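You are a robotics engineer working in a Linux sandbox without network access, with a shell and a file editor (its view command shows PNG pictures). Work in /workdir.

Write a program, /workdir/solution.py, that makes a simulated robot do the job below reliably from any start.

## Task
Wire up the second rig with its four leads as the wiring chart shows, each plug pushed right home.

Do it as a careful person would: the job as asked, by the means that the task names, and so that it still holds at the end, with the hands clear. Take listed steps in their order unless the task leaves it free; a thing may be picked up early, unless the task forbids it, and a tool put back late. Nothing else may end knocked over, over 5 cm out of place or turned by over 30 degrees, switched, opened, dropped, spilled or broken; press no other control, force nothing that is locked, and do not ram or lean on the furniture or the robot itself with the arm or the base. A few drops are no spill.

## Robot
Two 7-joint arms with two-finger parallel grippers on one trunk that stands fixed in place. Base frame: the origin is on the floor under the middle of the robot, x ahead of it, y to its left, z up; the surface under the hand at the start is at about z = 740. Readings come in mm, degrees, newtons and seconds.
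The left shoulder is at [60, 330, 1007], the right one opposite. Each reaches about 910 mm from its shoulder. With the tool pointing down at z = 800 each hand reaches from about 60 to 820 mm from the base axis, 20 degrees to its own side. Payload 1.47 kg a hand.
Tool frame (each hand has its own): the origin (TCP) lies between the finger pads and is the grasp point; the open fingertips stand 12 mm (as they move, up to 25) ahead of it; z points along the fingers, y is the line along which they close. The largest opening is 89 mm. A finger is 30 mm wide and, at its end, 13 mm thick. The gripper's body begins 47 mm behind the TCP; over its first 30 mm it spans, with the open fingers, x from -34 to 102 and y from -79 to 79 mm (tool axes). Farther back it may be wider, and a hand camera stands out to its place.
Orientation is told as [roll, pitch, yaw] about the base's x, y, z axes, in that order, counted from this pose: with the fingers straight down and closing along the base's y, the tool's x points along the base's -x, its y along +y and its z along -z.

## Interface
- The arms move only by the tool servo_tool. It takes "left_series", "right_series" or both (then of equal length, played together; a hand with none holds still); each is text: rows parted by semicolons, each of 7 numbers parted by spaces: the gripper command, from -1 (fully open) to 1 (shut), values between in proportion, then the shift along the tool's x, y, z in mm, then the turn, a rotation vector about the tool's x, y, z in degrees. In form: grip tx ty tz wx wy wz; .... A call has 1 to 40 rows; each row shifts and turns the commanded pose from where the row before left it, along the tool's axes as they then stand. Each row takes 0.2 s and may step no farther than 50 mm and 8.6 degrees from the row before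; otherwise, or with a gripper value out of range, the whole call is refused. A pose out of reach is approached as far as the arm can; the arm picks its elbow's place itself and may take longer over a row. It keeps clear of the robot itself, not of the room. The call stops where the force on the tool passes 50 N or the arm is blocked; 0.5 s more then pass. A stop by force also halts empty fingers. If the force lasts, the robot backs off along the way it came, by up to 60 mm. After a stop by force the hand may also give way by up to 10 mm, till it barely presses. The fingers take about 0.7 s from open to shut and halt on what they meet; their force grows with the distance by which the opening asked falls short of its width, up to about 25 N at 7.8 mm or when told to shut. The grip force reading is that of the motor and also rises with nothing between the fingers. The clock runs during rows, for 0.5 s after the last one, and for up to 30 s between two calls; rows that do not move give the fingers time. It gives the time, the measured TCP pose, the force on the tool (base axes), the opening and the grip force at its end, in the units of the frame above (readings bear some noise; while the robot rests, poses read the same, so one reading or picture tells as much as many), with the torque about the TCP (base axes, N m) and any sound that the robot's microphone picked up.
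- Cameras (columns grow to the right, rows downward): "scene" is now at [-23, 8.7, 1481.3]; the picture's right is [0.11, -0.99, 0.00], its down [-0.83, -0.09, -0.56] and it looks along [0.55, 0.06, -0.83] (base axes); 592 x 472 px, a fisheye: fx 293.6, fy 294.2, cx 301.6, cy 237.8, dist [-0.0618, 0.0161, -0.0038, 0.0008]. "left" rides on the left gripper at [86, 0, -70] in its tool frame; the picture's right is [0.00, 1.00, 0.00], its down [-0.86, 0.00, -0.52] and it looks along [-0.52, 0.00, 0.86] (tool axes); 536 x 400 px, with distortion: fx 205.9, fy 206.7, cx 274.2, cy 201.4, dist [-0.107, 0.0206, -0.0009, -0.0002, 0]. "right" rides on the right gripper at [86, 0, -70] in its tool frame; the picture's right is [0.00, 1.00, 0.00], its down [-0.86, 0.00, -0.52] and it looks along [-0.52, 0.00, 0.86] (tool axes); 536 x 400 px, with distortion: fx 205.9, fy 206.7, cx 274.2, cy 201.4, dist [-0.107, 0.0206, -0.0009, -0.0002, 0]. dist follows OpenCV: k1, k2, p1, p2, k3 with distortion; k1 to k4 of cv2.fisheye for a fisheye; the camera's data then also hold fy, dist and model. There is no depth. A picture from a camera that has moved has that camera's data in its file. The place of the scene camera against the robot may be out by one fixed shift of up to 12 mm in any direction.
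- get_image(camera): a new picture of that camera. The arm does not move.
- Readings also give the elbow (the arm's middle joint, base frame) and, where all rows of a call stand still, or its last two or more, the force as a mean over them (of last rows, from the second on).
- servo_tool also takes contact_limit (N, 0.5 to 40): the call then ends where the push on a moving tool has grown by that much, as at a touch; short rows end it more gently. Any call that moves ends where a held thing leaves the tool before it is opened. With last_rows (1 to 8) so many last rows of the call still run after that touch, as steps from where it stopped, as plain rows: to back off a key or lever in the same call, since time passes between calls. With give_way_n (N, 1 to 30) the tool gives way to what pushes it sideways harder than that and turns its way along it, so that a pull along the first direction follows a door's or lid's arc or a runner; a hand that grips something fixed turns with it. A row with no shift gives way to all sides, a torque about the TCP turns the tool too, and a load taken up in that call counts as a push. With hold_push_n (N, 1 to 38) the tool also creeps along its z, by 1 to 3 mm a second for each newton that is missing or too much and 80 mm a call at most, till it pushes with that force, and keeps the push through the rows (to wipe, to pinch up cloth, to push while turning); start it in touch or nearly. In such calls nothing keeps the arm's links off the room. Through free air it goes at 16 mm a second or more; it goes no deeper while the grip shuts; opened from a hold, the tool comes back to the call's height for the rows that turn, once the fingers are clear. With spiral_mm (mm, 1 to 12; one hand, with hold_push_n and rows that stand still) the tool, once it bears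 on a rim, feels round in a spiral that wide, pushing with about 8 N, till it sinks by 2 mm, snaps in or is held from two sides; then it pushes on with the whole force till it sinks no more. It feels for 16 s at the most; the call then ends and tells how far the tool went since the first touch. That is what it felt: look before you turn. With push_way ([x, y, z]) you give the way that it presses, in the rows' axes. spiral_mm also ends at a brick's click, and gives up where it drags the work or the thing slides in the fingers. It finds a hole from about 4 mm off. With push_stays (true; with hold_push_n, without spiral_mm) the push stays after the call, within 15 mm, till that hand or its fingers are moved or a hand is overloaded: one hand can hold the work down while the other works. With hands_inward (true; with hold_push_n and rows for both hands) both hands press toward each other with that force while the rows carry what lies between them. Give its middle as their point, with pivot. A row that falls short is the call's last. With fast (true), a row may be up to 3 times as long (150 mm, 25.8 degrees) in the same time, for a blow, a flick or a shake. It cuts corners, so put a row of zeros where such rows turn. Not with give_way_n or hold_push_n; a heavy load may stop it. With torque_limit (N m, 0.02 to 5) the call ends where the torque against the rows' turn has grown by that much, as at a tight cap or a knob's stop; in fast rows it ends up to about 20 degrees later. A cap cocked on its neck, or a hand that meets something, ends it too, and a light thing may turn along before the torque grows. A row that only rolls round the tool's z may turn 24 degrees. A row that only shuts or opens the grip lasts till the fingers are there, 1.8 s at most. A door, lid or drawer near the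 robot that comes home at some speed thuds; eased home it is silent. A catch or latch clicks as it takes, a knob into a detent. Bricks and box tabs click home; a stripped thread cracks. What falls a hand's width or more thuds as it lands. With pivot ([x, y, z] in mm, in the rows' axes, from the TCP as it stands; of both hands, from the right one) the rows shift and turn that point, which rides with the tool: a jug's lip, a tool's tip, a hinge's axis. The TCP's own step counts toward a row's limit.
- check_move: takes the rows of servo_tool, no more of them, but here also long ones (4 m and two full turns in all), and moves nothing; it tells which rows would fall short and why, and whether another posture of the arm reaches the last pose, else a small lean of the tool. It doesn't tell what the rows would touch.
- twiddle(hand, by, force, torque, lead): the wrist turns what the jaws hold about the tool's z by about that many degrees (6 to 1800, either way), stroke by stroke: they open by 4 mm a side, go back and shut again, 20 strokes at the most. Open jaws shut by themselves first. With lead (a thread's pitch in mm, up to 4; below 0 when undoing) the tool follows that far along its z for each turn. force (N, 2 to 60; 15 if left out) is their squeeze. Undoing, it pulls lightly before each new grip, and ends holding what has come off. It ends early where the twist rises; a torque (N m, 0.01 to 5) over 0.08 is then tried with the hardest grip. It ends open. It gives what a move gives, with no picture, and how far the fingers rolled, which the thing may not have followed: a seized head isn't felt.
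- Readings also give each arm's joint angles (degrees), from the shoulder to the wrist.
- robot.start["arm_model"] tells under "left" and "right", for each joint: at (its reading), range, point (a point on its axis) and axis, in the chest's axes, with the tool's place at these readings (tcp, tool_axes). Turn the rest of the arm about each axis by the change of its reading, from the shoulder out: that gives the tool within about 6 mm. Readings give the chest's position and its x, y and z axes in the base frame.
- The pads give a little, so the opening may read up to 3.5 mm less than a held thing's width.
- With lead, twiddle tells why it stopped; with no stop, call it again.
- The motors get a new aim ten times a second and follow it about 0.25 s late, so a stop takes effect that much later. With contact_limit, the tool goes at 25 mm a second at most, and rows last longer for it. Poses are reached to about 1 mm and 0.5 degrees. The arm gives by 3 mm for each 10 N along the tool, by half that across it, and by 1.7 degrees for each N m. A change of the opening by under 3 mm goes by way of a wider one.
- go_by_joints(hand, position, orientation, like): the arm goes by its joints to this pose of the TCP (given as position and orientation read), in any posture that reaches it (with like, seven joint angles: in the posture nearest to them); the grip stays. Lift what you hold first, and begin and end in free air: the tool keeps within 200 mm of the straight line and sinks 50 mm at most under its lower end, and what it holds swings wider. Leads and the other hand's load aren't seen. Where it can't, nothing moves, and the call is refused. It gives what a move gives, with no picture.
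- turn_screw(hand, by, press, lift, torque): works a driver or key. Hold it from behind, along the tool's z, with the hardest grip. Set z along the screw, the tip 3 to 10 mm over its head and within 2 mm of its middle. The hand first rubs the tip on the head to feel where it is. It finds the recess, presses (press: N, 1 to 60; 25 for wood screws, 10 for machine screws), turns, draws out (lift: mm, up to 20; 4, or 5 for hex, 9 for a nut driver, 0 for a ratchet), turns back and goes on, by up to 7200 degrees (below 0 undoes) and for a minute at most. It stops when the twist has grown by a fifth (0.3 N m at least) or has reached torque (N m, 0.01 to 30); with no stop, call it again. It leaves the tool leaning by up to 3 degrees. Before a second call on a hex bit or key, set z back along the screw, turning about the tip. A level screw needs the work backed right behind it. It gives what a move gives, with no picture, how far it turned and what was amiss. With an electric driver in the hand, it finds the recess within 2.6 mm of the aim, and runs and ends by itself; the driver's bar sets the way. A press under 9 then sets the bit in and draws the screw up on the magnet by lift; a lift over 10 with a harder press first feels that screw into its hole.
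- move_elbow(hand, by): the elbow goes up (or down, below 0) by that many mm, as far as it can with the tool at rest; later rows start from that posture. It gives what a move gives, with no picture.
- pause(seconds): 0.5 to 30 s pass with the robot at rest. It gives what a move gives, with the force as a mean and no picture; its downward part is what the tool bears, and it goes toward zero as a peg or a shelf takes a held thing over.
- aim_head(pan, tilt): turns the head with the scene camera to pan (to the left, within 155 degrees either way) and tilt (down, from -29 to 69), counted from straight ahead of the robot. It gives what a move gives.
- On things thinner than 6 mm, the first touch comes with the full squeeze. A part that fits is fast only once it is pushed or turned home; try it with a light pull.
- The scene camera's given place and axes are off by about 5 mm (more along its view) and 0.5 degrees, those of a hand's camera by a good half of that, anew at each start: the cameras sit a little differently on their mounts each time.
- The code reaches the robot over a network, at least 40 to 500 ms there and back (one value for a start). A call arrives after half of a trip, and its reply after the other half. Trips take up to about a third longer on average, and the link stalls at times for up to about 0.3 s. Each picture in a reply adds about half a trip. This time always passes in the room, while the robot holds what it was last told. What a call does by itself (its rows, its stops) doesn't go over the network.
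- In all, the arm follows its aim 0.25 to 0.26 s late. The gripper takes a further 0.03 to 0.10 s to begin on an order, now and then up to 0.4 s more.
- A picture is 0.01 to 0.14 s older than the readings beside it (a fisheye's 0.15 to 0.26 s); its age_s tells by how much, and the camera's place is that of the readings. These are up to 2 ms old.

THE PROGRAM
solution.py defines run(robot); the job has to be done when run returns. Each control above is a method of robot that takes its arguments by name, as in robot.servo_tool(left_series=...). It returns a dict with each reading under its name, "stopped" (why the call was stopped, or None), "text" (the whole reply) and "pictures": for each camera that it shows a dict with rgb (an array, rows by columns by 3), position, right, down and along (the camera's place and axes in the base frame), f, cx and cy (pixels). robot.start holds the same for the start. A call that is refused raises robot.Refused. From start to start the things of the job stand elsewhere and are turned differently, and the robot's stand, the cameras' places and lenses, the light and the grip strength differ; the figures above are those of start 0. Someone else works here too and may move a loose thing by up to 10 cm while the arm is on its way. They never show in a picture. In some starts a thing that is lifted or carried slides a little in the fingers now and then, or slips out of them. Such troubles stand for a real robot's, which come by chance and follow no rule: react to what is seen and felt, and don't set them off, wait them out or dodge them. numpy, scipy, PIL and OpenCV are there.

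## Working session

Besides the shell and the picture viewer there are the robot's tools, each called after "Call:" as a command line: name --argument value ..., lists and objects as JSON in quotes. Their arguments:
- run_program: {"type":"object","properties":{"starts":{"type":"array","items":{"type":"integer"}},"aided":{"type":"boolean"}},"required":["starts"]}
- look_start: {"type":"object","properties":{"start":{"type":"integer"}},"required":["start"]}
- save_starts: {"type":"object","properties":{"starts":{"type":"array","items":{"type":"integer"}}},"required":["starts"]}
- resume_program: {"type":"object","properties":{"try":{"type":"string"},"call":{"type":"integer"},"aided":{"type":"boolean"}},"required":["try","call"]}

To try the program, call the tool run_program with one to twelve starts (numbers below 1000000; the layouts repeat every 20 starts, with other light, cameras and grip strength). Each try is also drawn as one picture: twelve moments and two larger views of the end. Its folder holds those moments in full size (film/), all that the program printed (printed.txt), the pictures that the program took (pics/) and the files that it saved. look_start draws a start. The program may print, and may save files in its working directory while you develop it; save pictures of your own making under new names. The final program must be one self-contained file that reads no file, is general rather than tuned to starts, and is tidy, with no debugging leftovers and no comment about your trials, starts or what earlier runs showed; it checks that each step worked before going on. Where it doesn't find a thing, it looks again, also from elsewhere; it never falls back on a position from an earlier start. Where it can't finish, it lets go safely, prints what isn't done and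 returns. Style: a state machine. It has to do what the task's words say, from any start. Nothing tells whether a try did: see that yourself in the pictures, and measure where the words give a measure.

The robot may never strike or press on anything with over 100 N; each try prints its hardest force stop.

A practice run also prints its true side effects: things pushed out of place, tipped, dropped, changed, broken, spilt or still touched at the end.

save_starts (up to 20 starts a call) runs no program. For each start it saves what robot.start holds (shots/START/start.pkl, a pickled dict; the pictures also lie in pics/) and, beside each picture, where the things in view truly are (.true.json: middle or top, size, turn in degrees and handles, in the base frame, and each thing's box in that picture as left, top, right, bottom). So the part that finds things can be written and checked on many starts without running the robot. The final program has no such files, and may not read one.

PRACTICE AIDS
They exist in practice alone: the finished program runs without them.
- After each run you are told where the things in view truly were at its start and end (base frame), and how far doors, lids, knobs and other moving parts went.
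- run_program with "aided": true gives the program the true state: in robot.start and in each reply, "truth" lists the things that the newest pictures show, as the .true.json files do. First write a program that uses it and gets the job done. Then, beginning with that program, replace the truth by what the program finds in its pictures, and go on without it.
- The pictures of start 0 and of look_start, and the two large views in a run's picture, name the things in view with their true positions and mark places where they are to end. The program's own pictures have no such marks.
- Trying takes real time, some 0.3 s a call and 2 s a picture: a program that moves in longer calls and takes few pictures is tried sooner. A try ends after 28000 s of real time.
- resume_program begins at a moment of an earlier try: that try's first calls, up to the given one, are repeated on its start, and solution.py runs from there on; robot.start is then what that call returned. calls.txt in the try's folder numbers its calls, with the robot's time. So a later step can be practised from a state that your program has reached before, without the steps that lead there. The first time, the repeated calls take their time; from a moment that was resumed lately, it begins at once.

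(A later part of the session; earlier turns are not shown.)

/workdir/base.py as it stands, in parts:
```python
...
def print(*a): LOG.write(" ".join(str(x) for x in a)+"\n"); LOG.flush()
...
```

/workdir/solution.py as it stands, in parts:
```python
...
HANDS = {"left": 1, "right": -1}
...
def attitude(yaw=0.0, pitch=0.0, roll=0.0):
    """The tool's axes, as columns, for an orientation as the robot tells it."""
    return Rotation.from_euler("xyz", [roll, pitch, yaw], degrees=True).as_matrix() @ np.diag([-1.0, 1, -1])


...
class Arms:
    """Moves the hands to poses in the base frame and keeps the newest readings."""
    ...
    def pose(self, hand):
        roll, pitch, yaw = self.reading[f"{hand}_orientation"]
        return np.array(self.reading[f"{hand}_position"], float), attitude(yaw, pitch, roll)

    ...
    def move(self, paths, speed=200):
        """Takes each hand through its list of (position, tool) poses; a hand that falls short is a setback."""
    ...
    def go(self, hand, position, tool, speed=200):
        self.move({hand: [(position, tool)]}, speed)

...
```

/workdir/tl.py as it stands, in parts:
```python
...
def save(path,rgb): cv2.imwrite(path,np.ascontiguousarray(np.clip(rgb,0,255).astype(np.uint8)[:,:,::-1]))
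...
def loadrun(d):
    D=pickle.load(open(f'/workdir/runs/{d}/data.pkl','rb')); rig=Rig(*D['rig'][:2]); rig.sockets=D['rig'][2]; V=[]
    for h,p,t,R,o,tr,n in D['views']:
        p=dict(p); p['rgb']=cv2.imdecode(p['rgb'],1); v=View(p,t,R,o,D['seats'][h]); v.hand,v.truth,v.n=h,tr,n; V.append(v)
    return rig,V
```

```bash
cd /workdir && cat src/70_job.py
```

```text
# ----------------------------------------------------------------------------------------- the job

COLOURS = {socket: colour for colour, sockets in CHART.items() for socket in sockets}

# Where the left hand looks from; the right hand mirrors it.
# For the rig: x, y, z and pitch.
SEARCH_POSES = [(470, 180, 1020, -15), (400, 260, 1080, -15), (360, 130, 1060, -5)]
# For the sockets: the place along the front that is looked at, yaw, pitch, roll and distance.
SURVEY_POSES = [(150, 0, -30, 0, 200), (50, 0, -25, 22, 185), (150, 32, -25, 0, 175),
                (150, 0, -5, 0, 190), (150, -32, -25, 0, 175), (215, 0, -25, -22, 185)]
# For the table: before the front, along it and over the table.
TABLE_POSES = [(125, 145, 230), (215, 230, 200), (90, 250, 170), (200, 125, 170), (80, 125, 160)]
REST_POSE = (200, 370, 230)
CAMERA = np.array([86.0, 0, -70])
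TRAVEL_HEIGHT = 105


class Job:
    """The state machine: each state is a method that does one step and returns the next state."""

    def __init__(self, robot):
        self.arms, self.rig = Arms(robot), None
        self.seated, self.doubtful, self.misses = set(), set(), Counter()
        self.plans, self.vantages, self.rounds = [], 0, 0
        self.move = self.pickup = self.in_hand = None

    def run(self):
        state = self.locate
        while state:
            try:
                state = state()
            except Setback as setback:
                print(f"Setback: {setback}.")
                state = self.recover

    # Finding the rig

    def locate(self):
        """Looks for the row of boxes, from other places too if it does not show."""
        views = []
        for x, y, z, pitch in SEARCH_POSES:
            self.arms.move({hand: [(np.array([x, side * y, z], float), attitude(0, pitch))]
                            for hand, side in HANDS.items()})
            views += [self.arms.look(hand) for hand in HANDS]
            self.rig = find_rig(views[-2:]) or find_rig(views)
            if self.rig:
                return self.survey
        raise Setback("the rig was not found")

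    def survey(self):
        """Measures the sockets and the cameras' seats from several sides with each hand."""
        views = []
        for hand, side in HANDS.items():
            self.rest_other(hand)
            for along, yaw, pitch, roll, distance in SURVEY_POSES:
                tool = attitude(self.rig.yaw + side * yaw, pitch, side * roll)
                to_target = CAMERA + distance * np.array([-0.48, 0, 0.88])
                self.arms.go(hand, self.rig.place(0, side * along, SOCKET_HEIGHT) - tool @ to_target, tool)
                views.append((hand, self.arms.look(hand)))
                if len(views) == 1:
                    self.rig, _ = measure_rig(self.rig, views, dict(self.arms.seats), 20)
        for slack in (8, 3):
            self.rig, support = measure_rig(self.rig, views, self.arms.seats, slack)
        if min(support[socket] for socket in COLOURS) < 2:
            self.rig = None
            raise Setback("not every socket was seen")
        self.rest("right")
        return self.inspect

    # Deciding

    def inspect(self):
        """Maps the table afresh, and checks that the plugs put in so far are still in."""
        self.rounds += 1
        self.plans, self.vantages, self.move = [], 0, None
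        self.look_at_table()
        if self.arms.heard("pop"):
            self.doubtful |= self.seated
            self.seated.clear()
        for socket in self.seated | self.doubtful:
            if not self.occupied(socket) and not self.occupied(socket, look_closer=True):
                self.seated.discard(socket)
                self.doubtful.discard(socket)
        if len(self.seated) == len(COLOURS) or self.rounds > MOST_ROUNDS:
            return self.finish
        return self.regrip if self.doubtful else self.choose

    def choose(self):
        """Picks the next move; its plug is looked at closely before it is gripped."""
        for move in Planner(self.rig, self.plans, self.loose_plugs(), self.misses).moves():
            self.rest_other(move.hand)
            if self.arms.reaches(move.hand, self.route(move)):
                self.move = move
                return self.grip if nearest(self.plans, move.plug).distance(move.plug) < 205 else self.peer
        if self.vantages == len(TABLE_POSES):
            self.rounds += 10
            return self.inspect
        self.look_at_table()
        return self.choose

    def peer(self):
        """Looks at the chosen plug from close by."""
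        move = self.move
        self.plans.append(self.close_up(move.hand, move.plug.centre, move.tool_yaw))
        seen = self.plans[-1].fit(move.plug, [0])
        if len(self.plans) > 24 or (seen.score < LEAST_MATCH and move.plug.score > 0.7):
            raise Setback(f"the {move.plug.colour} plug is not where it was seen")
        return self.choose

    # Handling a plug

    def grip(self):
        """Lowers the fingers about the plug or its cable, and shuts them."""
        arms, move = self.arms, self.move
        hand, grip, tool = move.hand, move.grip, attitude(move.tool_yaw)
        position = self.grip_position(move)
        arms.set_opening(hand, grip.opening)
        self.travel(hand, position + 44 * UP, move.tool_yaw)
        for height in (38, 33):
            arms.go(hand, position + height * UP, tool, 60)
        if arms.feel(hand, -30 * UP, 4):
            raise Setback("the fingers came down on something")
        for height in (1.5, 0):
            arms.go(hand, position + height * UP, tool, 60)
        arms.work_fingers(hand, 0)
        self.pickup = arms.pose(hand)
        if move.spot:
            if arms.opening(hand) < 0.8:
                raise Setback(f"the fingers missed the {move.plug.colour} lead")
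            return self.shift
        position, tool = self.pickup
        axis = move.plug.centre * [1, 1, 0] + (self.rig.table + move.plug.shape.height / 2) * UP
        self.in_hand = (axis - position) @ tool * [1, 0, 1]
        return self.carry

    def shift(self):
        """Moves the plug to its clear spot, low over the table, and lets go."""
        arms, move = self.arms, self.move
        position, tool = self.spot_pose(move)
        arms.move({move.hand: self.shift_path(move)}, 80)
        arms.feel(move.hand, position + 1.5 * UP - arms.aim[move.hand][0], 3)
        self.let_go(move.hand)
        self.misses[move.socket] += 1
        return self.inspect

    def carry(self):
        """Brings the plug before its socket, over the other leads, and checks that it has not slid."""
        before = self.look_at_held()
        self.arms.move({self.move.hand: self.carry_path(self.move)}, 100)
        likeness = cv2.matchTemplate(self.look_at_held(), before[40:-40], cv2.TM_CCOEFF_NORMED).ravel()
        if likeness.max() > likeness[35:46].max() + 0.1:
            raise Setback(f"the {self.move.plug.colour} plug slid in the fingers")
        return self.insert

    def insert(self):
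        """Leads the tip into the socket, feeling for the hole if it meets the rim."""
        arms, rig, hand, shape = self.arms, self.rig, self.move.hand, self.move.plug.shape
        arms.creep(hand, self.home() - (shape.tip + 3) * rig.inward, attitude(rig.yaw), 14 * rig.inward)
        arms.heard("snap")
        arms.push(hand, PUSH / 2)
        if self.gap() > shape.tip - 3.5:
            arms.push(hand, PUSH - 4, spiral_mm=5)
        if self.gap() > shape.tip - 3.5:
            raise Setback(f"the plug did not enter {self.move.socket}")
        return self.press

    def press(self):
        """Pushes the plug home; it is fast if it snaps in or else stands a light pull."""
        arms, hand, socket = self.arms, self.move.hand, self.move.socket
        arms.push(hand, PUSH)
        fast = arms.heard("snap") or self.stands_pull(hand)
        (self.seated if fast else self.doubtful).add(socket)
        self.misses[socket] += not fast
        self.let_go(hand)
        return self.inspect

    def regrip(self):
        """Takes hold of a plug that is in its socket but may not be home."""
        arms, rig, socket = self.arms, self.rig, min(self.doubtful)
        shape = SHAPES[COLOURS[socket]]
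        plug = Plug(COLOURS[socket], rig.sockets[socket] - shape.length / 2 * rig.inward, rig.yaw)
        hand = min(HANDS, key=lambda hand: stretch(hand, plug.centre))
        grip = Grip(plug.point(shape.length / 2 - GRIP_BEHIND_FRONT - 9), rig.yaw, shape.width, 0)
        self.move = Move(hand, plug, socket, grip, rig.yaw, 0)
        position = grip.centre + (fingertip(grip.opening) - 7) * UP
        arms.set_opening(hand, grip.opening)
        self.travel(hand, position + 20 * UP, rig.yaw)
        arms.go(hand, position + 18 * UP, attitude(rig.yaw), 60)
        if arms.feel(hand, -18 * UP, 3):
            raise Setback("the fingers came down on something")
        arms.work_fingers(hand, 0)
        self.doubtful.remove(socket)
        self.check_width()
        arms.heard("snap")
        return self.press

    def recover(self):
        """Puts down whatever is held, gets the hands clear and starts over."""
        self.rounds += 1
        if self.move:
            self.misses[self.move.socket] += 1
        try:
            if self.pickup:
                self.put_down(self.move.hand)
            elif self.move:
                self.let_go(self.move.hand)
        except Setback as setback:
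            print(f"Setback: {setback}.")
            self.arms.work_fingers(self.move.hand, 35)
        self.move = self.pickup = None
        if self.rounds > (MOST_ROUNDS if self.rig else 3):
            return self.finish
        return self.inspect if self.rig else self.locate

    def finish(self):
        """Takes the hands away and tells what is not done."""
        for hand in HANDS if self.rig else ():
            with suppress(Setback):
                self.rest(hand)
        missing = [f"{colour} lead in {socket}" for socket, colour in COLOURS.items() if socket not in self.seated]
        print(f"Not done: {', '.join(missing)}." if missing else "All four leads are plugged in.")

    # Looking

    def look_at_table(self):
        """Adds both hands' views from the next vantage."""
        before, along, height = TABLE_POSES[self.vantages]
        self.vantages += 1
        for hand in HANDS:
            self.arms.set_opening(hand, 89)
        self.arms.move({hand: self.path(hand, self.rig.place(before, side * along, height), self.rig.yaw)
                        for hand, side in HANDS.items()})
        self.plans += [Plan(self.arms.look(hand), self.rig) for hand in HANDS]

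    def close_up(self, hand, place, yaw):
        self.travel(hand, self.close_up_position(place, yaw), yaw)
        return Plan(self.arms.look(hand), self.rig, reach=200)

    def close_up_position(self, place, yaw):
        return place * [1, 1, 0] + 25 * heading(yaw)[0] + (self.rig.table + TRAVEL_HEIGHT) * UP

    def occupied(self, socket, look_closer=False):
        """Whether a plug of the right colour stands out of a socket."""
        plug = Plug(COLOURS[socket], self.rig.sockets[socket] - 25 * self.rig.inward, self.rig.yaw)
        if look_closer:
            hand = min(HANDS, key=lambda hand: stretch(hand, plug.centre))
            self.plans.append(self.close_up(hand, plug.centre - 20 * self.rig.inward, self.rig.yaw))
        plan = nearest(self.plans, plug)
        return plan.read(plan.inks[plug.colour], plug.point(np.arange(-12, 5))).mean() > 0.5

    def loose_plugs(self):
        """The plugs on the table, by socket; a lead's left plug is for its left socket."""
        pairs = {}
        for colour, sockets in CHART.items():
            taken = [self.rig.sockets[socket] for socket in sockets if socket in self.seated]
            free = [socket for socket in sockets if socket not in self.seated]
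            plugs = [plug for plug in find_plugs(self.plans, colour)
                     if not any(self.hides(plug, place) for place in taken)] if free else []
            plugs = sorted(plugs[:len(free)], key=lambda plug: -self.rig.along(plug.centre))
            if len(plugs) == len(free) or self.vantages > 1:
                pairs.update(zip(free, plugs))
        return pairs

    def hides(self, plug, socket):
        """Whether what seems to be a plug on the table is the plug in a socket, or its cable."""
        eye = nearest(self.plans, plug).eye
        raised = eye + (plug.centre - eye) * (socket[2] - eye[2]) / (plug.centre[2] - eye[2])
        return self.rig.before(raised) < 55 and abs((raised - socket) @ self.rig.left) < 9

    def look_at_held(self):
        """Checks the plug between the fingers; returns the edges across its top, as the hand's camera sees them."""
        hand, plug = self.move.hand, self.move.plug
        self.check_width()
        view = self.arms.look(hand)
        top = view.tcp + view.tool @ self.in_hand + (plug.shape.height / 2 - 0.5) * UP
        plan = Plan(view, self.rig, top[2] - self.rig.table, reach=120)
        seen = plan.fit(Plug(plug.colour, top, self.arms.yaw(hand)), [0])
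        if seen.score < LEAST_MATCH or np.linalg.norm(seen.centre - top) > 5.5:
            raise Setback(f"the {plug.colour} plug does not sit right in the fingers")
        ends, sides = plug.shape.length / 2, plug.shape.width / 2 - 1.5
        strip = Sheet(top, view.tool[:, 0], (-ends - 14, ends + 20), view.tool[:, 1], (-sides, sides), 0.25)
        slopes = gaussian_filter1d(np.log(view.sample(strip.points)[0] + 20), 3, axis=0, order=1)
        return np.sqrt(np.linalg.norm(slopes, axis=-1)).astype(np.float32)

    # Feeling

    def check_width(self):
        plug = self.move.plug
        if abs(self.arms.opening(self.move.hand) - plug.shape.width) > 2:
            raise Setback(f"the fingers do not hold the {plug.colour} plug by its sides")

    def home(self):
        """Where the TCP is when the plug in the hand is home."""
        front = self.rig.sockets[self.move.socket] - self.move.plug.shape.length / 2 * self.rig.inward
        return front - attitude(self.rig.yaw) @ self.in_hand

    def gap(self):
        return (self.home() - self.arms.pose(self.move.hand)[0]) @ self.rig.inward

    def stands_pull(self, hand):
        """Whether the plug stays in under a light pull; it is pushed home again afterwards."""
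        arms, inward = self.arms, self.rig.inward
        arms.feel(hand, arms.pose(hand)[0] - 3 * inward - arms.aim[hand][0], 40)
        fast = arms.force(hand) @ inward > 3
        arms.push(hand, PUSH)
        return fast or arms.heard("snap")

    # Moving

    def path(self, hand, position, yaw):
        """The way to a pose with the fingers down: up, across and down again."""
        start, tool = self.arms.aim[hand]
        level = self.rig.table + TRAVEL_HEIGHT
        first, last = (place + max(level - place[2], 0) * UP for place in (start, position))
        halfway = attitude((self.arms.yaw(hand) + yaw) / 2)
        turning = [((first + last) / 2, halfway)] if abs(self.arms.yaw(hand) - yaw) > 120 else []
        return [(first, tool), *turning, (last, attitude(yaw)), (position, attitude(yaw))]

    def travel(self, hand, position, yaw):
        self.rest_other(hand)
        self.arms.move({hand: self.path(hand, position, yaw)})

    def rest(self, hand):
        before, along, height = REST_POSE
        place = self.rig.place(before, HANDS[hand] * along, height)
        if np.linalg.norm(self.arms.pose(hand)[0] - place) > 20:
            self.arms.move({hand: self.path(hand, place, self.rig.yaw)})

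    def rest_other(self, hand):
        self.rest(next(other for other in HANDS if other != hand))

    def grip_position(self, move):
        clearance = 1 if move.grip.width == CABLE_WIDTH else 2.5
        return move.grip.centre * [1, 1, 0] + (self.rig.table + clearance + fingertip(move.grip.width)) * UP

    def lift_path(self, move, height):
        """Up from the grip, and back from the boxes far enough to turn."""
        lifted, tool = self.grip_position(move) + height * UP, attitude(move.tool_yaw)
        return [(lifted, tool), (lifted - max(65 - self.rig.before(lifted), 0) * self.rig.inward, tool)]

    def carry_path(self, move):
        path = self.lift_path(move, 42)
        staging = self.rig.sockets[move.socket] * [1, 1, 0] - 75 * self.rig.inward + path[0][0][2] * UP
        return path + [(staging, attitude(self.rig.yaw))]

    def spot_pose(self, move):
        turn = wrap(move.spot.yaw - move.plug.yaw)
        offset = Rotation.from_euler("z", turn, degrees=True).apply(self.grip_position(move) - move.plug.centre)
        return move.spot.centre + offset, attitude(move.tool_yaw + turn)

    def shift_path(self, move):
        position, tool = self.spot_pose(move)
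        height = 14 if move.grip.width == CABLE_WIDTH else 40
        return self.lift_path(move, height) + [(position + height * UP, tool)]

    def route(self, move):
        """All the poses that a move leads through."""
        route = self.path(move.hand, self.close_up_position(move.plug.centre, move.tool_yaw), move.tool_yaw)
        route.append((self.grip_position(move), attitude(move.tool_yaw)))
        if move.spot:
            return route + self.shift_path(move)
        return route + self.carry_path(move) + [(self.rig.sockets[move.socket] + 22 * UP, attitude(self.rig.yaw))]

    def put_down(self, hand):
        position, tool = self.arms.aim[hand]
        if position[2] > self.pickup[0][2] + 5:
            position = position - max(90 - self.rig.before(position), 0) * self.rig.inward
            self.arms.go(hand, position, tool, 60)
            self.arms.feel(hand, (self.pickup[0][2] + 1 - position[2]) * UP, 3)
        self.let_go(hand)

    def let_go(self, hand):
        """Opens the fingers a little and draws them up and away from the boxes."""
        self.arms.work_fingers(hand, max(self.arms.opening(hand) + 10, self.move.grip.opening))
        self.pickup = None
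        position, tool = self.arms.pose(hand)[0], self.arms.aim[hand][1]
        position = position - np.clip(30 - self.rig.before(position), 0, 8) * self.rig.inward
        raised = position * [1, 1, 0] + (self.rig.table + TRAVEL_HEIGHT) * UP
        self.arms.move({hand: [(position + 4 * UP, tool), (raised, tool)]}, 100)


def run(robot):
    Job(robot).run()
```

```bash
cd /workdir && ls; ls runs* 2>/dev/null | head -50; cat lv.py; cat t8.py; cat tl.py; cat ed.py; cat kin.py
```

```text
base.py
cal008.pkl
ed.py
geo.py
kin.py
lg.py
log.txt
lv.py
mont.py
pics
runs
shots
solution.py
src
start0
t1.py
t10.py
t2.py
t3.py
t4.py
t5.py
t6.py
t7.py
t8.py
t9.py
tl.py
tops.py
v
002_start5
003_start0
004_start0
005_start0
006_start1
006_start10
006_start2
006_start3
006_start4
006_start5
006_start6
006_start7
006_start8
006_start9
007_start0
008_start0
008_start11
008_start14
008_start16
008_start24
008_start25
009_start0
010_start1
010_start10
010_start11
010_start14
010_start5
010_start8
import sys,re,glob
run=sys.argv[1]; mode=sys.argv[2] if len(sys.argv)>2 else 's'
def clean(l):
    l=re.sub(r"(left|right)_mean force: \[[^]]*\]( \| )?","",l); l=re.sub(r"(left|right) joints allow[^]]*\]( \| )?","",l)
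    l=l.replace(", 'push_way': [-1, 0, 0]","").replace("the force on the tool changed by as much as was asked; the commanded","touch")
    return l.strip()
for d in sorted((glob.glob(f'runs/{run}') or glob.glob(f'runs/{run}*'))):
    L=[clean(l) for l in open(d+'/log.txt').read().splitlines()]
    print('==',d)
    if mode=='s':
        out=[];last=None;n=0
        for l in L:
            m=re.match(r'#(\d+)',l)
            if m: n=int(m.group(1))
            if l.startswith('try'): last=l
            if l=='GRIP' and ('w3.5' in last or last.count('°')>1): out.append(f'{n} shift '+last[4:])
            if re.search('SETBACK|END|not occ|spiral|pop|thud|Traceback|Error|REGRIP',l): out.append(f'{n} '+(re.sub(r'#.*spiral_mm.*?}','spiral',l))[:170])
        print('\n'.join(out))
    elif mode=='g':
        for l in L:
            if re.search(sys.argv[3],l): print(l[:int(sys.argv[4]) if len(sys.argv)>4 else 200])
    else:
        a,b=int(sys.argv[2]),int(sys.argv[3]); n=0
        for l in L:
            m=re.match(r'#(\d+)',l)
            if m: n=int(m.group(1))
            if a<=n<=b: print(l[:int(sys.argv[4]) if len(sys.argv)>4 else 170])
from tl import *
rig,V=loadrun('009_start0'); ims=[]
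for i,v in enumerate(V):
    if 8<v.opening<19:
        T=min((t for t in v.truth if 'plug' in t['name']),key=lambda t:np.linalg.norm(t['centre']-v.tcp)); c=T['name'].split()[0]
        cen=np.array(T['centre'],float); f=-v.tool[:,0]; l=v.tool[:,1]
        sh=Sheet(v.tcp+v.tool[:,2]*((cen-v.tcp)@v.tool[:,2]),f,(-50,50),l,(-20,20),0.33)
        col,seen=v.sample(sh.points); P=Plan(v,rig,cen[2]-rig.table,120); ink=P.read(P.inks[c],sh.points)
        im=np.vstack([col[::-1,::-1],(ink[...,None]*np.ones(3)*200+40*seen[...,None])[::-1,::-1]]).astype(np.uint8).copy()
        u=(cen-v.tcp)@f+{'red':0,'yellow':-2}.get(c,-.5)
        for e in (-1,1):
            for o in (0,len(sh.rows)):
                y=int((50-u-e*SHAPES[c].length/2)/.33)+o; cv2.line(im,(0,y),(20,y),(0,255,0),1)
        ims.append(im)
save('v/held.png',np.hstack(ims[:15]))
import glob,json,cv2,numpy as np,pickle,sys,time
src=''.join(open(f).read() for f in sorted(glob.glob('/workdir/src/[1-8]*.py')))
exec(compile(src,'main','exec'),globals())
def save(path,rgb): cv2.imwrite(path,np.ascontiguousarray(np.clip(rgb,0,255).astype(np.uint8)[:,:,::-1]))
def loadview(path,opening=89,seat=np.zeros(6)):
    p=json.load(open(path.replace('.png','.json')));p['rgb']=cv2.imread(path)[:,:,::-1].copy()
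    r,d,a=(np.array(p[k]) for k in('right','down','along'))
    x=-0.8563*d-0.5164*a; z=-0.5164*d+0.8563*a
    tool=np.array([x,r,z]).T
    return View(p,np.array(p['position'])-tool@[86,0,-70],tool,opening,seat)
def inkimg(p):
    im=np.zeros(p.seen.shape+(3,),np.float32)+40*p.seen[...,None]
    for c,rgb in dict(red=(255,0,0),blue=(40,90,255),yellow=(255,220,0),white=(255,255,255)).items(): im+=p.inks[c][...,None]*np.array(rgb)*.85
    return np.clip(im,0,255)
def drawplug(im,sheet,pl,col=(0,255,0)):
    L,W=pl.shape.length/2,pl.shape.width/2
    pts=sheet.cell(pl.point(np.array([L,-L,-L,L,L+8,L]),np.array([W,W,-W,-W,0,W])))[:,::-1]
    cv2.polylines(im,[np.round(pts*16).astype(np.int32)],False,col,1,cv2.LINE_AA,4)
def loadrun(d):
    D=pickle.load(open(f'/workdir/runs/{d}/data.pkl','rb')); rig=Rig(*D['rig'][:2]); rig.sockets=D['rig'][2]; V=[]
    for h,p,t,R,o,tr,n in D['views']:
        p=dict(p); p['rgb']=cv2.imdecode(p['rgb'],1); v=View(p,t,R,o,D['seats'][h]); v.hand,v.truth,v.n=h,tr,n; V.append(v)
    return rig,V
def sub(path,old,new):
    s=open(path).read(); assert s.count(old)==1,(path,old[:60],s.count(old)); open(path,'w').write(s.replace(old,new))
def between(path,a,b,new):
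    s=open(path).read(); i=s.index(a); j=s.index(b,i); open(path,'w').write(s[:i]+new+s[j:])
A='src/60_arms.py'; J='src/70_job.py'; P='src/50_plan.py'; H='src/10_head.py'; L='src/40_leads.py'; D='src/90_dev.py'; R='src/30_rig.py'; W='src/20_view.py'
from tl import *
S=pickle.load(open('shots/0/start.pkl','rb'))
def fk(q,h='left'):
    m=S['arm_model'][h]; R=np.eye(3); t=np.zeros(3); pts=[]
    for a,p,ax,qq in zip(m['at'],m['point'],m['axis'],q):
        pts.append(R@p+t+[0,0,1007.2]); r=Rotation.from_rotvec(np.array(ax)*(qq-a),degrees=True).as_matrix()
        t=R@(np.array(p)-r@p)+t; R=R@r
    return R@m['tcp']+t+[0,0,1007.2],R@np.array(m['tool_axes']).T,pts
def ik(p,T,q0,j5):
    def res(q):
        a,R,_=fk(q); return np.r_[a-p,3*Rotation.from_matrix(R.T@T).as_rotvec(degrees=True),q[4]-j5]
    r=least_squares(res,q0); return r.x,r.cost
if __name__=='__main__':
    np.set_printoptions(precision=0,suppress=True,linewidth=200)
    for p in [(370,400,970),(450,170,970),(555,290,788),(650,30,788),(650,340,788),(400,150,768),(480,-80,768),(370,260,768)]:
        print(p)
        for j5 in (-10,-30,-50):
            q,c=ik(np.array(p,float),attitude(0),[60,-30,-30,110,j5,70,-140],j5)
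            print('   ',j5,q,'elbow',fk(q)[2][3],'' if c<1 else 'X')
```

View /workdir/start0/pics/000_scene.png

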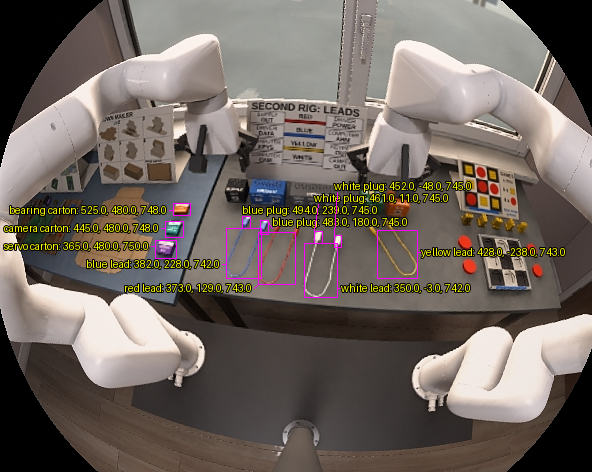

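```bash
cd /workdir && python3 lv.py 010_start8 | head -30; cat > t11.py <<'E'
from tl import *
rig,V=loadrun(sys.argv[1]); ims=[]
for i,v in enumerate(V):
    if 8<v.opening<19:
        ims.append(cv2.resize(v.rgb[90:290,194:354],None,fx=1.5,fy=1.5)); print(i,v.n,v.hand,v.opening,end='; ')
k=int(sys.argv[2]) if len(sys.argv)>2 else 0
ims=ims[k:k+12]
while len(ims)%6: ims.append(ims[0]*0)
save('v/held.png',np.vstack([np.hstack(ims[j:j+6]) for j in range(0,len(ims),6)]))
E
python3 t11.py 010_start8 4
```

```text
== runs/010_start8
156 SETBACK the blue plug does not sit right in the fingers
167 shift left driver DATA blue[471 159]-8°s0.94 grip[491 156] w17 c0.39 tool-8 cost0.87 blue[491 179]0°s1.00
197 SETBACK the blue plug does not sit right in the fingers
208 shift left supply OUT red[553 79]-29°s0.92 grip[571 69] w12 c1.08 tool-29 cost1.69 red[553 159]0°s1.00
227 shift left supply OUT red[554 159]1°s0.91 grip[508 158] w3.5 c0.63 tool1 cost1.14 red[554 209]0°s1.00
249 shift left driver POWER red[523 28]-29°s0.92 grip[483 50] w3.5 c1.96 tool-29 cost2.52 red[473 8]0°s1.00
279 SETBACK the blue plug does not sit right in the fingers
290 shift left driver POWER red[490 -10]-23°s0.91 grip[448 8] w3.5 c0.60 tool-26 cost1.13 red[440 -0]0°s1.00
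309 shift left driver DATA blue[538 112]-25°s0.94 grip[538 112] w17 c0.00 tool-25 cost0.55 blue[538 112]0°s1.00
339 SETBACK the blue plug does not sit right in the fingers
361 SETBACK the blue plug does not sit right in the fingers
372 shift left computer ARM blue[528 37]-24°s0.95 grip[528 37] w17 c0.00 tool-24 cost0.58 blue[528 37]0°s1.00
402 SETBACK the blue plug does not sit right in the fingers
424 SETBACK the blue plug does not sit right in the fingers
435 shift left driver POWER red[449 -16]-20°s0.92 grip[406 -0] w3.5 c0.60 tool-23 cost1.10 red[399 14]0°s1.00
454 shift left supply OUT red[555 190]34°s0.92 grip[517 164] w3.5 c0.60 tool33 cost1.12 red[525 240]0°s1.00
473 shift left supply OUT red[527 246]36°s0.91 grip[483 215] w3.5 c0.64 tool32 cost1.11 red[477 236]0°s1.00
492 shift left driver POWER red[405 -1]-24°s0.91 grip[356 21] w3.5 c0.64 tool-26 cost1.16 red[445 19]0°s1.00
511 shift left driver POWER red[445 15]-3°s0.92 grip[391 19] w3.5 c0.64 tool-7 cost1.10 red[395 45]0°s1.00
530 shift left supply OUT red[480 232]26°s0.91 grip[431 209] w3.5 c0.64 tool23 cost1.13 red[520 242]0°s1.00
549 shift left driver DATA blue[513 126]-40°s0.94 grip[508 130] w17 c0.12 tool-40 cost0.66 blue[513 126]0°s1.00
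579 SETBACK the blue plug does not sit right in the fingers
601 SETBACK the blue plug does not sit right in the fingers
612 shift left computer ARM blue[494 60]-24°s0.95 grip[487 63] w17 c0.12 tool-24 cost0.66 blue[494 50]0°s1.00
642 SETBACK the blue plug does not sit right in the fingers
662 SETBACK the blue plug does not sit right in the fingers
671 shift left supply OUT red[535 212]36°s0.92 grip[490 183] w3.5 c0.64 tool27 cost1.12 red[485 242]0°s1.00
690 shift left driver POWER red[399 39]-29°s0.91 grip[351 65] w3.5 c0.64 tool-28 cost1.15 red[439 39]0°s1.00
709 shift left driver POWER red[438 38]0°s0.93 grip[376 40] w3.5 c0.68 tool-10 cost1.12 red[398 78]0°s1.00
17 46 right 16.9; 18 48 right 16.9; 22 73 right 11.8; 23 75 right 11.8; 27 100 right 11.9; 28 102 right 11.9; 32 127 right 17.0; 33 129 right 17.0; 37 154 left 17.4; 38 156 left 17.4; 45 195 left 17.0; 46 197 left 17.0; 60 277 left 17.0; 61 279 left 17.0; 71 337 left 17.4; 72 339 left 16.7; 76 359 left 17.0; 77 361 left 17.2; 84 400 left 17.5; 85 402 left 17.5; 89 422 left 17.0; 90 424 left 17.0; 115 577 left 17.2; 116 579 left 17.2; 120 599 left 16.8; 121 601 left 17.4; 128 640 left 17.4; 129 642 left 17.4; 133 662 left 16.9; 
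```

View /workdir/v/held.png

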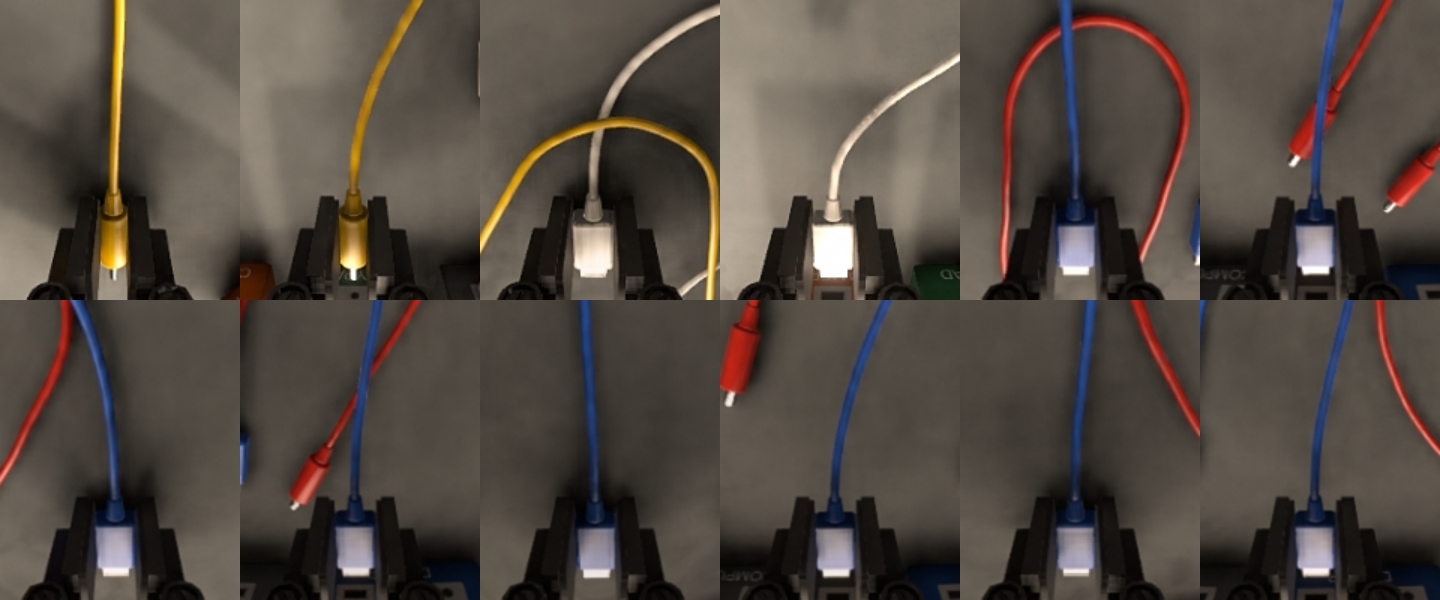

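```bash
cd /workdir && cat > exp1.py <<'E'

def run(robot):
    arms=Arms(robot)
    np.set_printoptions(precision=0,suppress=True,linewidth=200)
    def show(tag,h): print(tag,h[0],np.array(arms.reading[h+'_position']),np.array(arms.reading[h+'_orientation']),'q',np.array(arms.reading[h+'_joint angles']),'el',np.array(arms.reading[h+'_elbow']),'t',arms.reading['clock'])
    for h,s in HANDS.items():
        show('start',h)
        try:
            r=robot.go_by_joints(hand=h,position=[400,s*330,1050],orientation=[0,0,0],like=[41,-44,-44,135,150,-74,15])
            arms.reading.update(r); arms.aim[h]=arms.pose(h); print(r['stopped'],r['text'][:100].replace('\n',' '))
        except robot.Refused as e: print('refused',e)
        show('flip',h)
    for h,s in list(HANDS.items())[:1]:
        for p in [(450,170,970),(520,250,845),(600,300,845),(600,0,845),(400,150,845),(400,-50,845),(520,-100,845),(370,400,970)]:
            p=np.array(p,float)*[1,s,1]
            for yaw in (0,-70,-140,-70,0,70,140,70,0):
                try: arms.go(h,p,attitude(yaw)); ok='ok'
                except Setback as e: ok=str(e)[:20]
                if abs(yaw)==140 or ok!='ok' or yaw==0: show(f'{yaw} {ok}',h)
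E
cat src/[1-8]*.py exp1.py > solution.py
```

```text
(no output)
```

Call:
run_program --starts '[1]'

```text
start 1: the program ran to its end; ended at 187 s after 74 calls; force stops 0; side effects: none; picture: runs/011_start1/film.png
truly, at the start (base frame, mm): red lead middle [317.0, 158.0, 743.0]; red plug middle [427.0, 175.0, 746.0], turned -96.0 degrees; red plug middle [421.0, 116.0, 746.0], turned -96.0 degrees; blue lead middle [423.0, 269.0, 742.0]; blue plug middle [530.0, 302.0, 745.0], turned -88.0 degrees; blue plug middle [532.0, 242.0, 745.0], turned -88.0 degrees; yellow lead middle [364.0, -61.0, 743.0]; yellow plug middle [477.0, -78.0, 746.0], turned -114.0 degrees; yellow plug middle [453.0, -133.0, 746.0], turned -114.0 degrees; white lead middle [420.0, 84.0, 743.0]; white plug middle [523.0, 46.0, 745.0], turned -125.0 degrees; white plug middle [489.0, -3.0, 745.0], turned -125.0 degrees; camera carton middle [445.0, 530.0, 748.0], turned -90.0 degrees; servo carton middle [365.0, 530.0, 750.0], turned -93.0 degrees; bearing carton middle [525.0, 530.0, 748.0], turned -86.0 degrees; wiring chart middle [758.0, 163.0, 864.0], turned -86.0 degrees
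truly, at the end (base frame, mm): red lead middle [317.0, 158.0, 743.0]; red plug middle [427.0, 175.0, 746.0], turned -96.0 degrees; red plug middle [421.0, 116.0, 746.0], turned -96.0 degrees; blue lead middle [423.0, 269.0, 742.0]; blue plug middle [530.0, 302.0, 745.0], turned -88.0 degrees; blue plug middle [532.0, 242.0, 745.0], turned -88.0 degrees; yellow lead middle [364.0, -61.0, 743.0]; yellow plug middle [477.0, -78.0, 746.0], turned -114.0 degrees; yellow plug middle [453.0, -133.0, 746.0], turned -114.0 degrees; white lead middle [420.0, 84.0, 743.0]; white plug middle [523.0, 46.0, 745.0], turned -125.0 degrees; white plug middle [489.0, -3.0, 745.0], turned -125.0 degrees; servo carton middle [365.0, 530.0, 750.0], turned -93.0 degrees; camera carton middle [445.0, 530.0, 748.0], turned -90.0 degrees; bearing carton middle [525.0, 530.0, 748.0], turned -86.0 degrees; thick disc middle [402.0, -432.0, 746.0], turned -30.0 degrees
6. -86.  90.] el [ 345.  301. 1092.] t 141.0
-70 the left hand fell s l [404.  28. 846.] [-1. -0. -4.] q [175. -71. -92.  99. 108. -84.  88.] el [ 343.  303. 1099.] t 142.0
0 the left hand fell s l [405.  26. 846.] [-1. -0. -4.] q [175. -73. -91.  98. 106. -86.  89.] el [ 346.  301. 1089.] t 142.8
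70 the left hand fell s l [406.  26. 846.] [-1. -1. -2.] q [175. -71. -92.  99. 107. -84.  91.] el [ 343.  300. 1098.] t 143.7
140 the left hand fell s l [406.  24. 846.] [-1. -1.  7.] q [176. -73. -91.  98. 106. -85. 100.] el [ 343.  298. 1094.] t 145.3
70 the left hand fell s l [409.  23. 847.] [-2. -1. 10.] q [176. -73. -90.  98. 105. -86. 103.] el [ 345.  301. 1091.] t 146.2
0 the left hand fell s l [409.  23. 847.] [-2. -1. 10.] q [175. -73. -90.  98. 105. -86. 103.] el [ 345.  301. 1091.] t 147.0
0 the left hand fell s l [410.  23. 847.] [-2. -1. 10.] q [176. -73. -91.  98. 105. -86. 103.] el [ 343.  300. 1090.] t 147.8
-70 the left hand fell s l [412.  22. 848.] [-2. -1.  9.] q [176. -76. -88.  98. 103. -88. 102.] el [ 350.  302. 1075.] t 148.7
-140 the left hand fell s l [414.  21. 847.] [-2. -1.  6.] q [176. -76. -89.  97. 104. -87.  98.] el [ 348.  299. 1079.] t 149.9
-70 the left hand fell s l [416.  21. 847.] [-3. -1.  6.] q [175. -77. -88.  97. 102. -88.  98.] el [ 346.  302. 1077.] t 150.9
0 the left hand fell s l [418.  20. 848.] [-3. -1.  6.] q [175. -77. -88.  97. 102. -88.  98.] el [ 346.  302. 1077.] t 151.6
70 the left hand fell s l [419.  20. 848.] [-3. -1.  6.] q [176. -77. -88.  96. 102. -88.  98.] el [ 348.  300. 1076.] t 152.4
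140 the left hand fell s l [422.  21. 848.] [-3. -1.  9.] q [175. -77. -87.  96. 101. -88. 101.] el [ 349.  302. 1074.] t 153.6
70 the left hand fell s l [423.  20. 848.] [-3. -1.  9.] q [175. -77. -87.  96. 101. -88. 101.] el [ 350.  302. 1074.] t 154.3
0 the left hand fell s l [424.  20. 849.] [-3. -1.  9.] q [176. -77. -87.  95. 101. -89. 100.] el [ 349.  302. 1072.] t 155.1
0 ok l [368. 400. 968.] [0. 0. 0.] q [ 95. -49. -71. 122. 134. -82.  42.] el [ 128.  536. 1212.] t 158.7
-140 ok l [370. 400. 969.] [  -0.   -0. -140.] q [ 95. -49. -72. 122. 134. -82. -99.] el [ 128.  534. 1215.] t 165.8
0 ok l [370. 400. 970.] [0. 0. 0.] q [ 84. -21. -81. 118. 158. -67.  13.] el [ 102.  431. 1283.] t 172.9
140 ok l [369. 400. 969.] [  0.   0. 140.] q [ 82. -16. -83. 118. 163. -66. 147.] el [ 102.  413. 1288.] t 180.1
0 ok l [369. 400. 970.] [-0.  0.  0.] q [ 95. -48. -72. 122. 134. -81.  40.] el [ 126.  531. 1212.] t 187.0
```

```bash
cd /workdir && head -52 runs/011_start1/printed.txt | cut -c1-170
```

```text
start l [ 431.  316. 1009.] [0. 0. 0.] q [-61. -36.  50. 129.  28.  77. 157.] el [  24.  184. 1263.] t 0.0
None clock: 4.9 left_position: [400.2, 330.5, 1050.6] left_orientation: [0.0, 0.1, 0.2] left_contact_forc
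flip l [ 400.  330. 1051.] [0. 0. 0.] q [106. -14. -93. 101. 166. -79.  16.] el [ 132.  386. 1290.] t 4.9
start r [ 446. -122. 1021.] [0. 0. 0.] q [  45.   -8.  -16.  116.   -2.   71. -150.] el [  75. -334. 1305.] t 4.9
None clock: 9.7 left_position: [400.2, 330.1, 1050.2] left_orientation: [0.0, 0.1, 0.2] left_contact_forc
flip r [ 400. -330. 1050.] [0. 0. 0.] q [106. -13. -94. 101. 166. -78.  15.] el [ 129. -386. 1293.] t 9.7
0 ok l [449. 170. 970.] [-0. -0. -0.] q [ 158.  -33. -113.   93.  149.  -75.   50.] el [ 243.  353. 1243.] t 11.8
-140 ok l [450. 169. 970.] [  -0.    0. -140.] q [152. -52. -90.  96. 128. -87. -74.] el [ 288.  388. 1191.] t 18.6
0 ok l [450. 170. 970.] [ 0.  0. -0.] q [ 159.  -33. -114.   93.  149.  -75.   49.] el [ 240.  351. 1244.] t 25.5
140 ok l [450. 169. 969.] [ -0.   0. 140.] q [ 174.  -24. -141.   91.  164.  -71.  176.] el [ 218.  313. 1259.] t 32.4
0 ok l [450. 170. 970.] [-0. -0. -0.] q [152. -48. -93.  96. 132. -84.  64.] el [ 278.  388. 1199.] t 39.4
0 ok l [520. 250. 846.] [ 0.  0. -0.] q [ 149.  -60. -105.   93.  120.  -76.   54.] el [ 309.  422. 1145.] t 41.5
-140 ok l [520. 250. 844.] [   0.    0. -140.] q [146. -68. -96.  95. 111. -82. -82.] el [ 316.  440. 1109.] t 48.4
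0 ok l [520. 250. 845.] [ 0.  0. -0.] q [ 154.  -50. -119.   91.  133.  -67.   46.] el [ 298.  394. 1175.] t 55.4
140 ok l [520. 251. 845.] [  0.   0. 140.] q [ 165.  -41. -140.   89.  151.  -60.  172.] el [ 284.  355. 1203.] t 62.3
0 ok l [519. 250. 845.] [-0.  0. -0.] q [ 150.  -57. -109.   93.  124.  -72.   51.] el [ 304.  418. 1153.] t 69.2
0 ok l [600. 299. 845.] [ 0.  0. -0.] q [ 158.  -69. -111.   60.  118.  -84.   33.] el [ 338.  388. 1095.] t 70.8
-140 ok l [600. 300. 845.] [  -0.   -0. -140.] q [ 156.  -77.  -96.   62.  105.  -91. -103.] el [ 343.  399. 1068.] t 77.5
0 ok l [600. 300. 846.] [-0. -0.  0.] q [ 158.  -68. -111.   61.  119.  -83.   33.] el [ 339.  394. 1095.] t 84.7
140 ok l [600. 300. 845.] [  0.   0. 140.] q [ 165.  -60. -134.   58.  140.  -76.  164.] el [ 333.  361. 1124.] t 91.6
0 ok l [600. 300. 845.] [-0.  0.  0.] q [ 158.  -69. -110.   61.  118.  -84.   33.] el [ 338.  391. 1091.] t 98.5
0 the left hand fell s l [599. 174. 846.] [-0. -0.  0.] q [176. -81. -92.  47.  98. -95.  43.] el [ 351.  300. 1054.] t 100.2
-70 the left hand fell s l [598. 170. 845.] [-0. -0. -2.] q [175. -81. -92.  49.  98. -94.  42.] el [ 351.  304. 1052.] t 101.1
-140 the left hand fell s l [596. 167. 845.] [ 0. -0. -5.] q [176. -81. -91.  49.  97. -94.  40.] el [ 354.  298. 1051.] t 102.3
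-70 the left hand fell s l [595. 163. 845.] [-0. -1. -7.] q [176. -81. -91.  50.  97. -94.  38.] el [ 353.  302. 1051.] t 103.3
0 the left hand fell s l [594. 160. 845.] [-0. -1. -7.] q [176. -81. -91.  50.  97. -94.  39.] el [ 347.  298. 1053.] t 104.0
70 the left hand fell s l [593. 157. 845.] [-0. -1. -5.] q [176. -81. -91.  51.  97. -94.  42.] el [ 352.  300. 1054.] t 105.0
140 the left hand fell s l [592. 152. 844.] [-1. -1.  1.] q [175. -82. -88.  53.  95. -95.  50.] el [ 354.  302. 1048.] t 106.4
70 the left hand fell s l [591. 148. 844.] [-1. -1.  3.] q [176. -82. -88.  53.  95. -95.  52.] el [ 351.  299. 1048.] t 107.3
0 the left hand fell s l [590. 146. 844.] [-1. -1.  3.] q [176. -82. -88.  53.  95. -95.  52.] el [ 352.  295. 1048.] t 108.1
0 ok l [400. 151. 844.] [-0. -0.  0.] q [151. -61. -92. 119. 115. -75.  86.] el [ 310.  412. 1149.] t 110.3
-140 ok l [400. 150. 844.] [   0.    0. -140.] q [151. -66. -89. 119. 112. -79. -52.] el [ 320.  410. 1125.] t 117.2
0 ok l [401. 150. 845.] [0. 0. 0.] q [ 157.  -40. -109.  115.  135.  -59.   70.] el [ 266.  364. 1220.] t 124.1
140 the left hand fell s l [401. 152. 846.] [  1.   0. 128.] q [ 174.  -26. -137.  112.  158.  -50.  176.] el [ 226.  312. 1253.] t 130.7
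0 ok l [400. 150. 845.] [ 0. -0. -0.] q [ 153.  -49. -100.  117.  125.  -66.   78.] el [ 282.  388. 1192.] t 137.2
0 the left hand fell s l [399.  29. 844.] [ 0.  0. -0.] q [175. -76. -89. 100. 104. -89.  95.] el [ 346.  301. 1079.] t 138.9
-70 the left hand fell s l [401.  29. 845.] [-0. -0. -1.] q [175. -74. -90.  99. 106. -87.  93.] el [ 347.  305. 1089.] t 139.9
-140 the left hand fell s l [403.  28. 846.] [-0. -0. -3.] q [175. -73. -91.  99. 106. -86.  90.] el [ 345.  301. 1092.] t 141.0
-70 the left hand fell s l [404.  28. 846.] [-1. -0. -4.] q [175. -71. -92.  99. 108. -84.  88.] el [ 343.  303. 1099.] t 142.0
0 the left hand fell s l [405.  26. 846.] [-1. -0. -4.] q [175. -73. -91.  98. 106. -86.  89.] el [ 346.  301. 1089.] t 142.8
70 the left hand fell s l [406.  26. 846.] [-1. -1. -2.] q [175. -71. -92.  99. 107. -84.  91.] el [ 343.  300. 1098.] t 143.7
140 the left hand fell s l [406.  24. 846.] [-1. -1.  7.] q [176. -73. -91.  98. 106. -85. 100.] el [ 343.  298. 1094.] t 145.3
70 the left hand fell s l [409.  23. 847.] [-2. -1. 10.] q [176. -73. -90.  98. 105. -86. 103.] el [ 345.  301. 1091.] t 146.2
0 the left hand fell s l [409.  23. 847.] [-2. -1. 10.] q [175. -73. -90.  98. 105. -86. 103.] el [ 345.  301. 1091.] t 147.0
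0 the left hand fell s l [410.  23. 847.] [-2. -1. 10.] q [176. -73. -91.  98. 105. -86. 103.] el [ 343.  300. 1090.] t 147.8
-70 the left hand fell s l [412.  22. 848.] [-2. -1.  9.] q [176. -76. -88.  98. 103. -88. 102.] el [ 350.  302. 1075.] t 148.7
-140 the left hand fell s l [414.  21. 847.] [-2. -1.  6.] q [176. -76. -89.  97. 104. -87.  98.] el [ 348.  299. 1079.] t 149.9
-70 the left hand fell s l [416.  21. 847.] [-3. -1.  6.] q [175. -77. -88.  97. 102. -88.  98.] el [ 346.  302. 1077.] t 150.9
0 the left hand fell s l [418.  20. 848.] [-3. -1.  6.] q [175. -77. -88.  97. 102. -88.  98.] el [ 346.  302. 1077.] t 151.6
70 the left hand fell s l [419.  20. 848.] [-3. -1.  6.] q [176. -77. -88.  96. 102. -88.  98.] el [ 348.  300. 1076.] t 152.4
140 the left hand fell s l [422.  21. 848.] [-3. -1.  9.] q [175. -77. -87.  96. 101. -88. 101.] el [ 349.  302. 1074.] t 153.6
70 the left hand fell s l [423.  20. 848.] [-3. -1.  9.] q [175. -77. -87.  96. 101. -88. 101.] el [ 350.  302. 1074.] t 154.3
```

View /workdir/runs/011_start1/film.png

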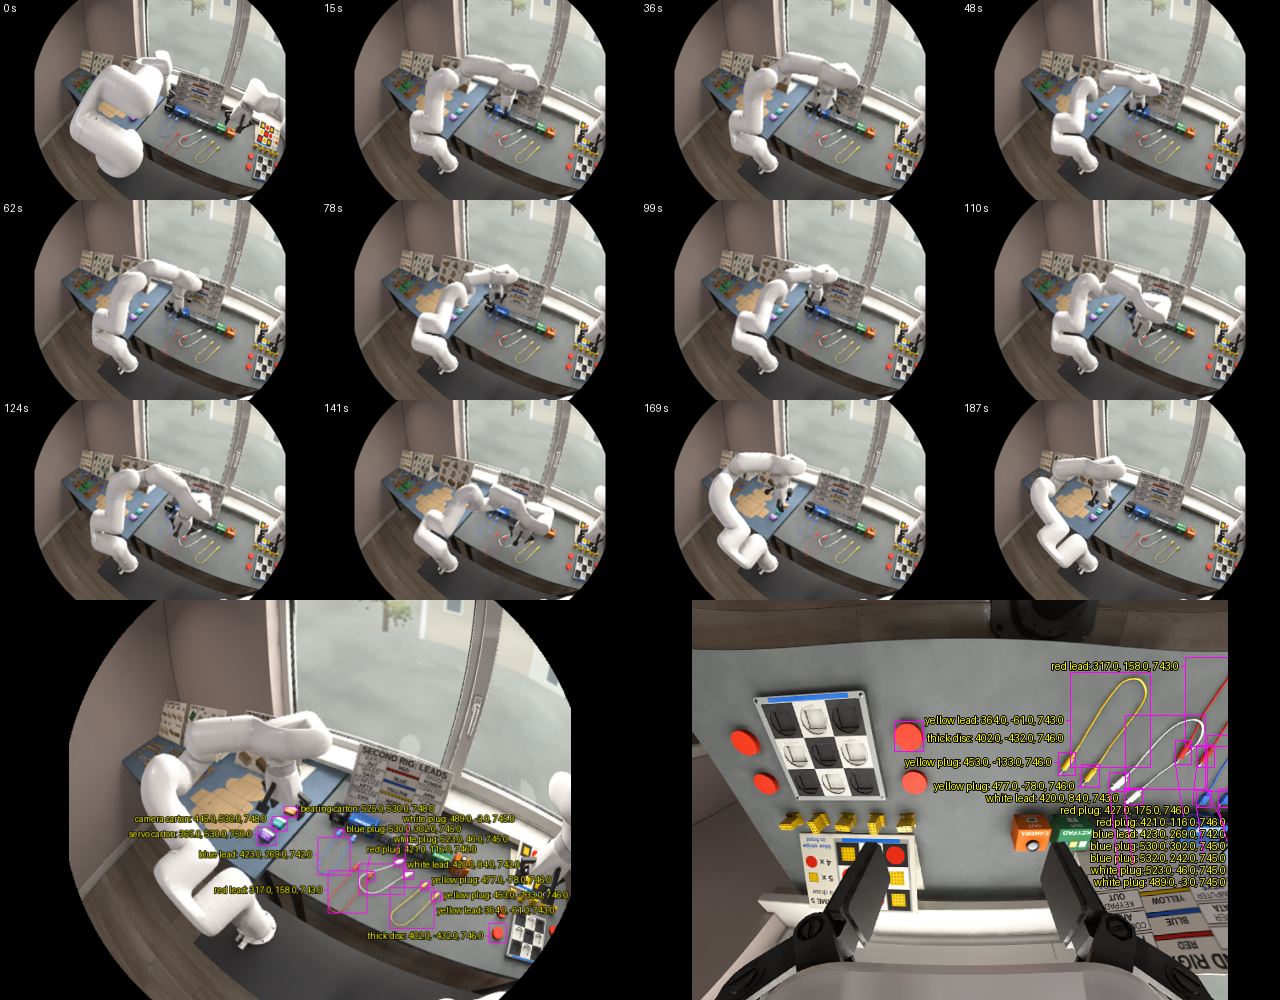

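```bash
cd /workdir && cat > exp1.py <<'E'

def run(robot):
    arms=Arms(robot)
    np.set_printoptions(precision=0,suppress=True,linewidth=200)
    def show(tag,h): print(tag,h[0],np.array(arms.reading[h+'_position']),np.array(arms.reading[h+'_orientation']),'q',np.array(arms.reading[h+'_joint angles']),'el',np.array(arms.reading[h+'_elbow']))
    for h,s in HANDS.items():
        show('start',h)
        try:
            r=robot.go_by_joints(hand=h,position=[380,s*380,1000],orientation=[0,0,0],like=[-85,49,109,122,134,-82,42])
            arms.reading.update(r); arms.aim[h]=arms.pose(h); print(r['stopped'],r['clock'])
        except robot.Refused as e: print('refused',e)
        show('flip',h)
    for h,s in list(HANDS.items())[:1]:
        for p in [(450,170,970),(520,250,845),(600,330,845),(600,0,845),(400,150,845),(400,-50,845),(520,-100,845),(320,250,845),(370,400,970)]:
            p=np.array(p,float)*[1,s,1]
            for yaw in (0,-70,-130,-70,0,70,130,70,0):
                try: arms.move({h:[(p,attitude(yaw))]},300); ok='ok'
                except Setback as e: ok='SHORT'
                if abs(yaw)==130 or yaw==0: show(f'{yaw} {ok}',h)
E
cat src/[1-8]*.py exp1.py > solution.py
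```

```text
(no output)
```

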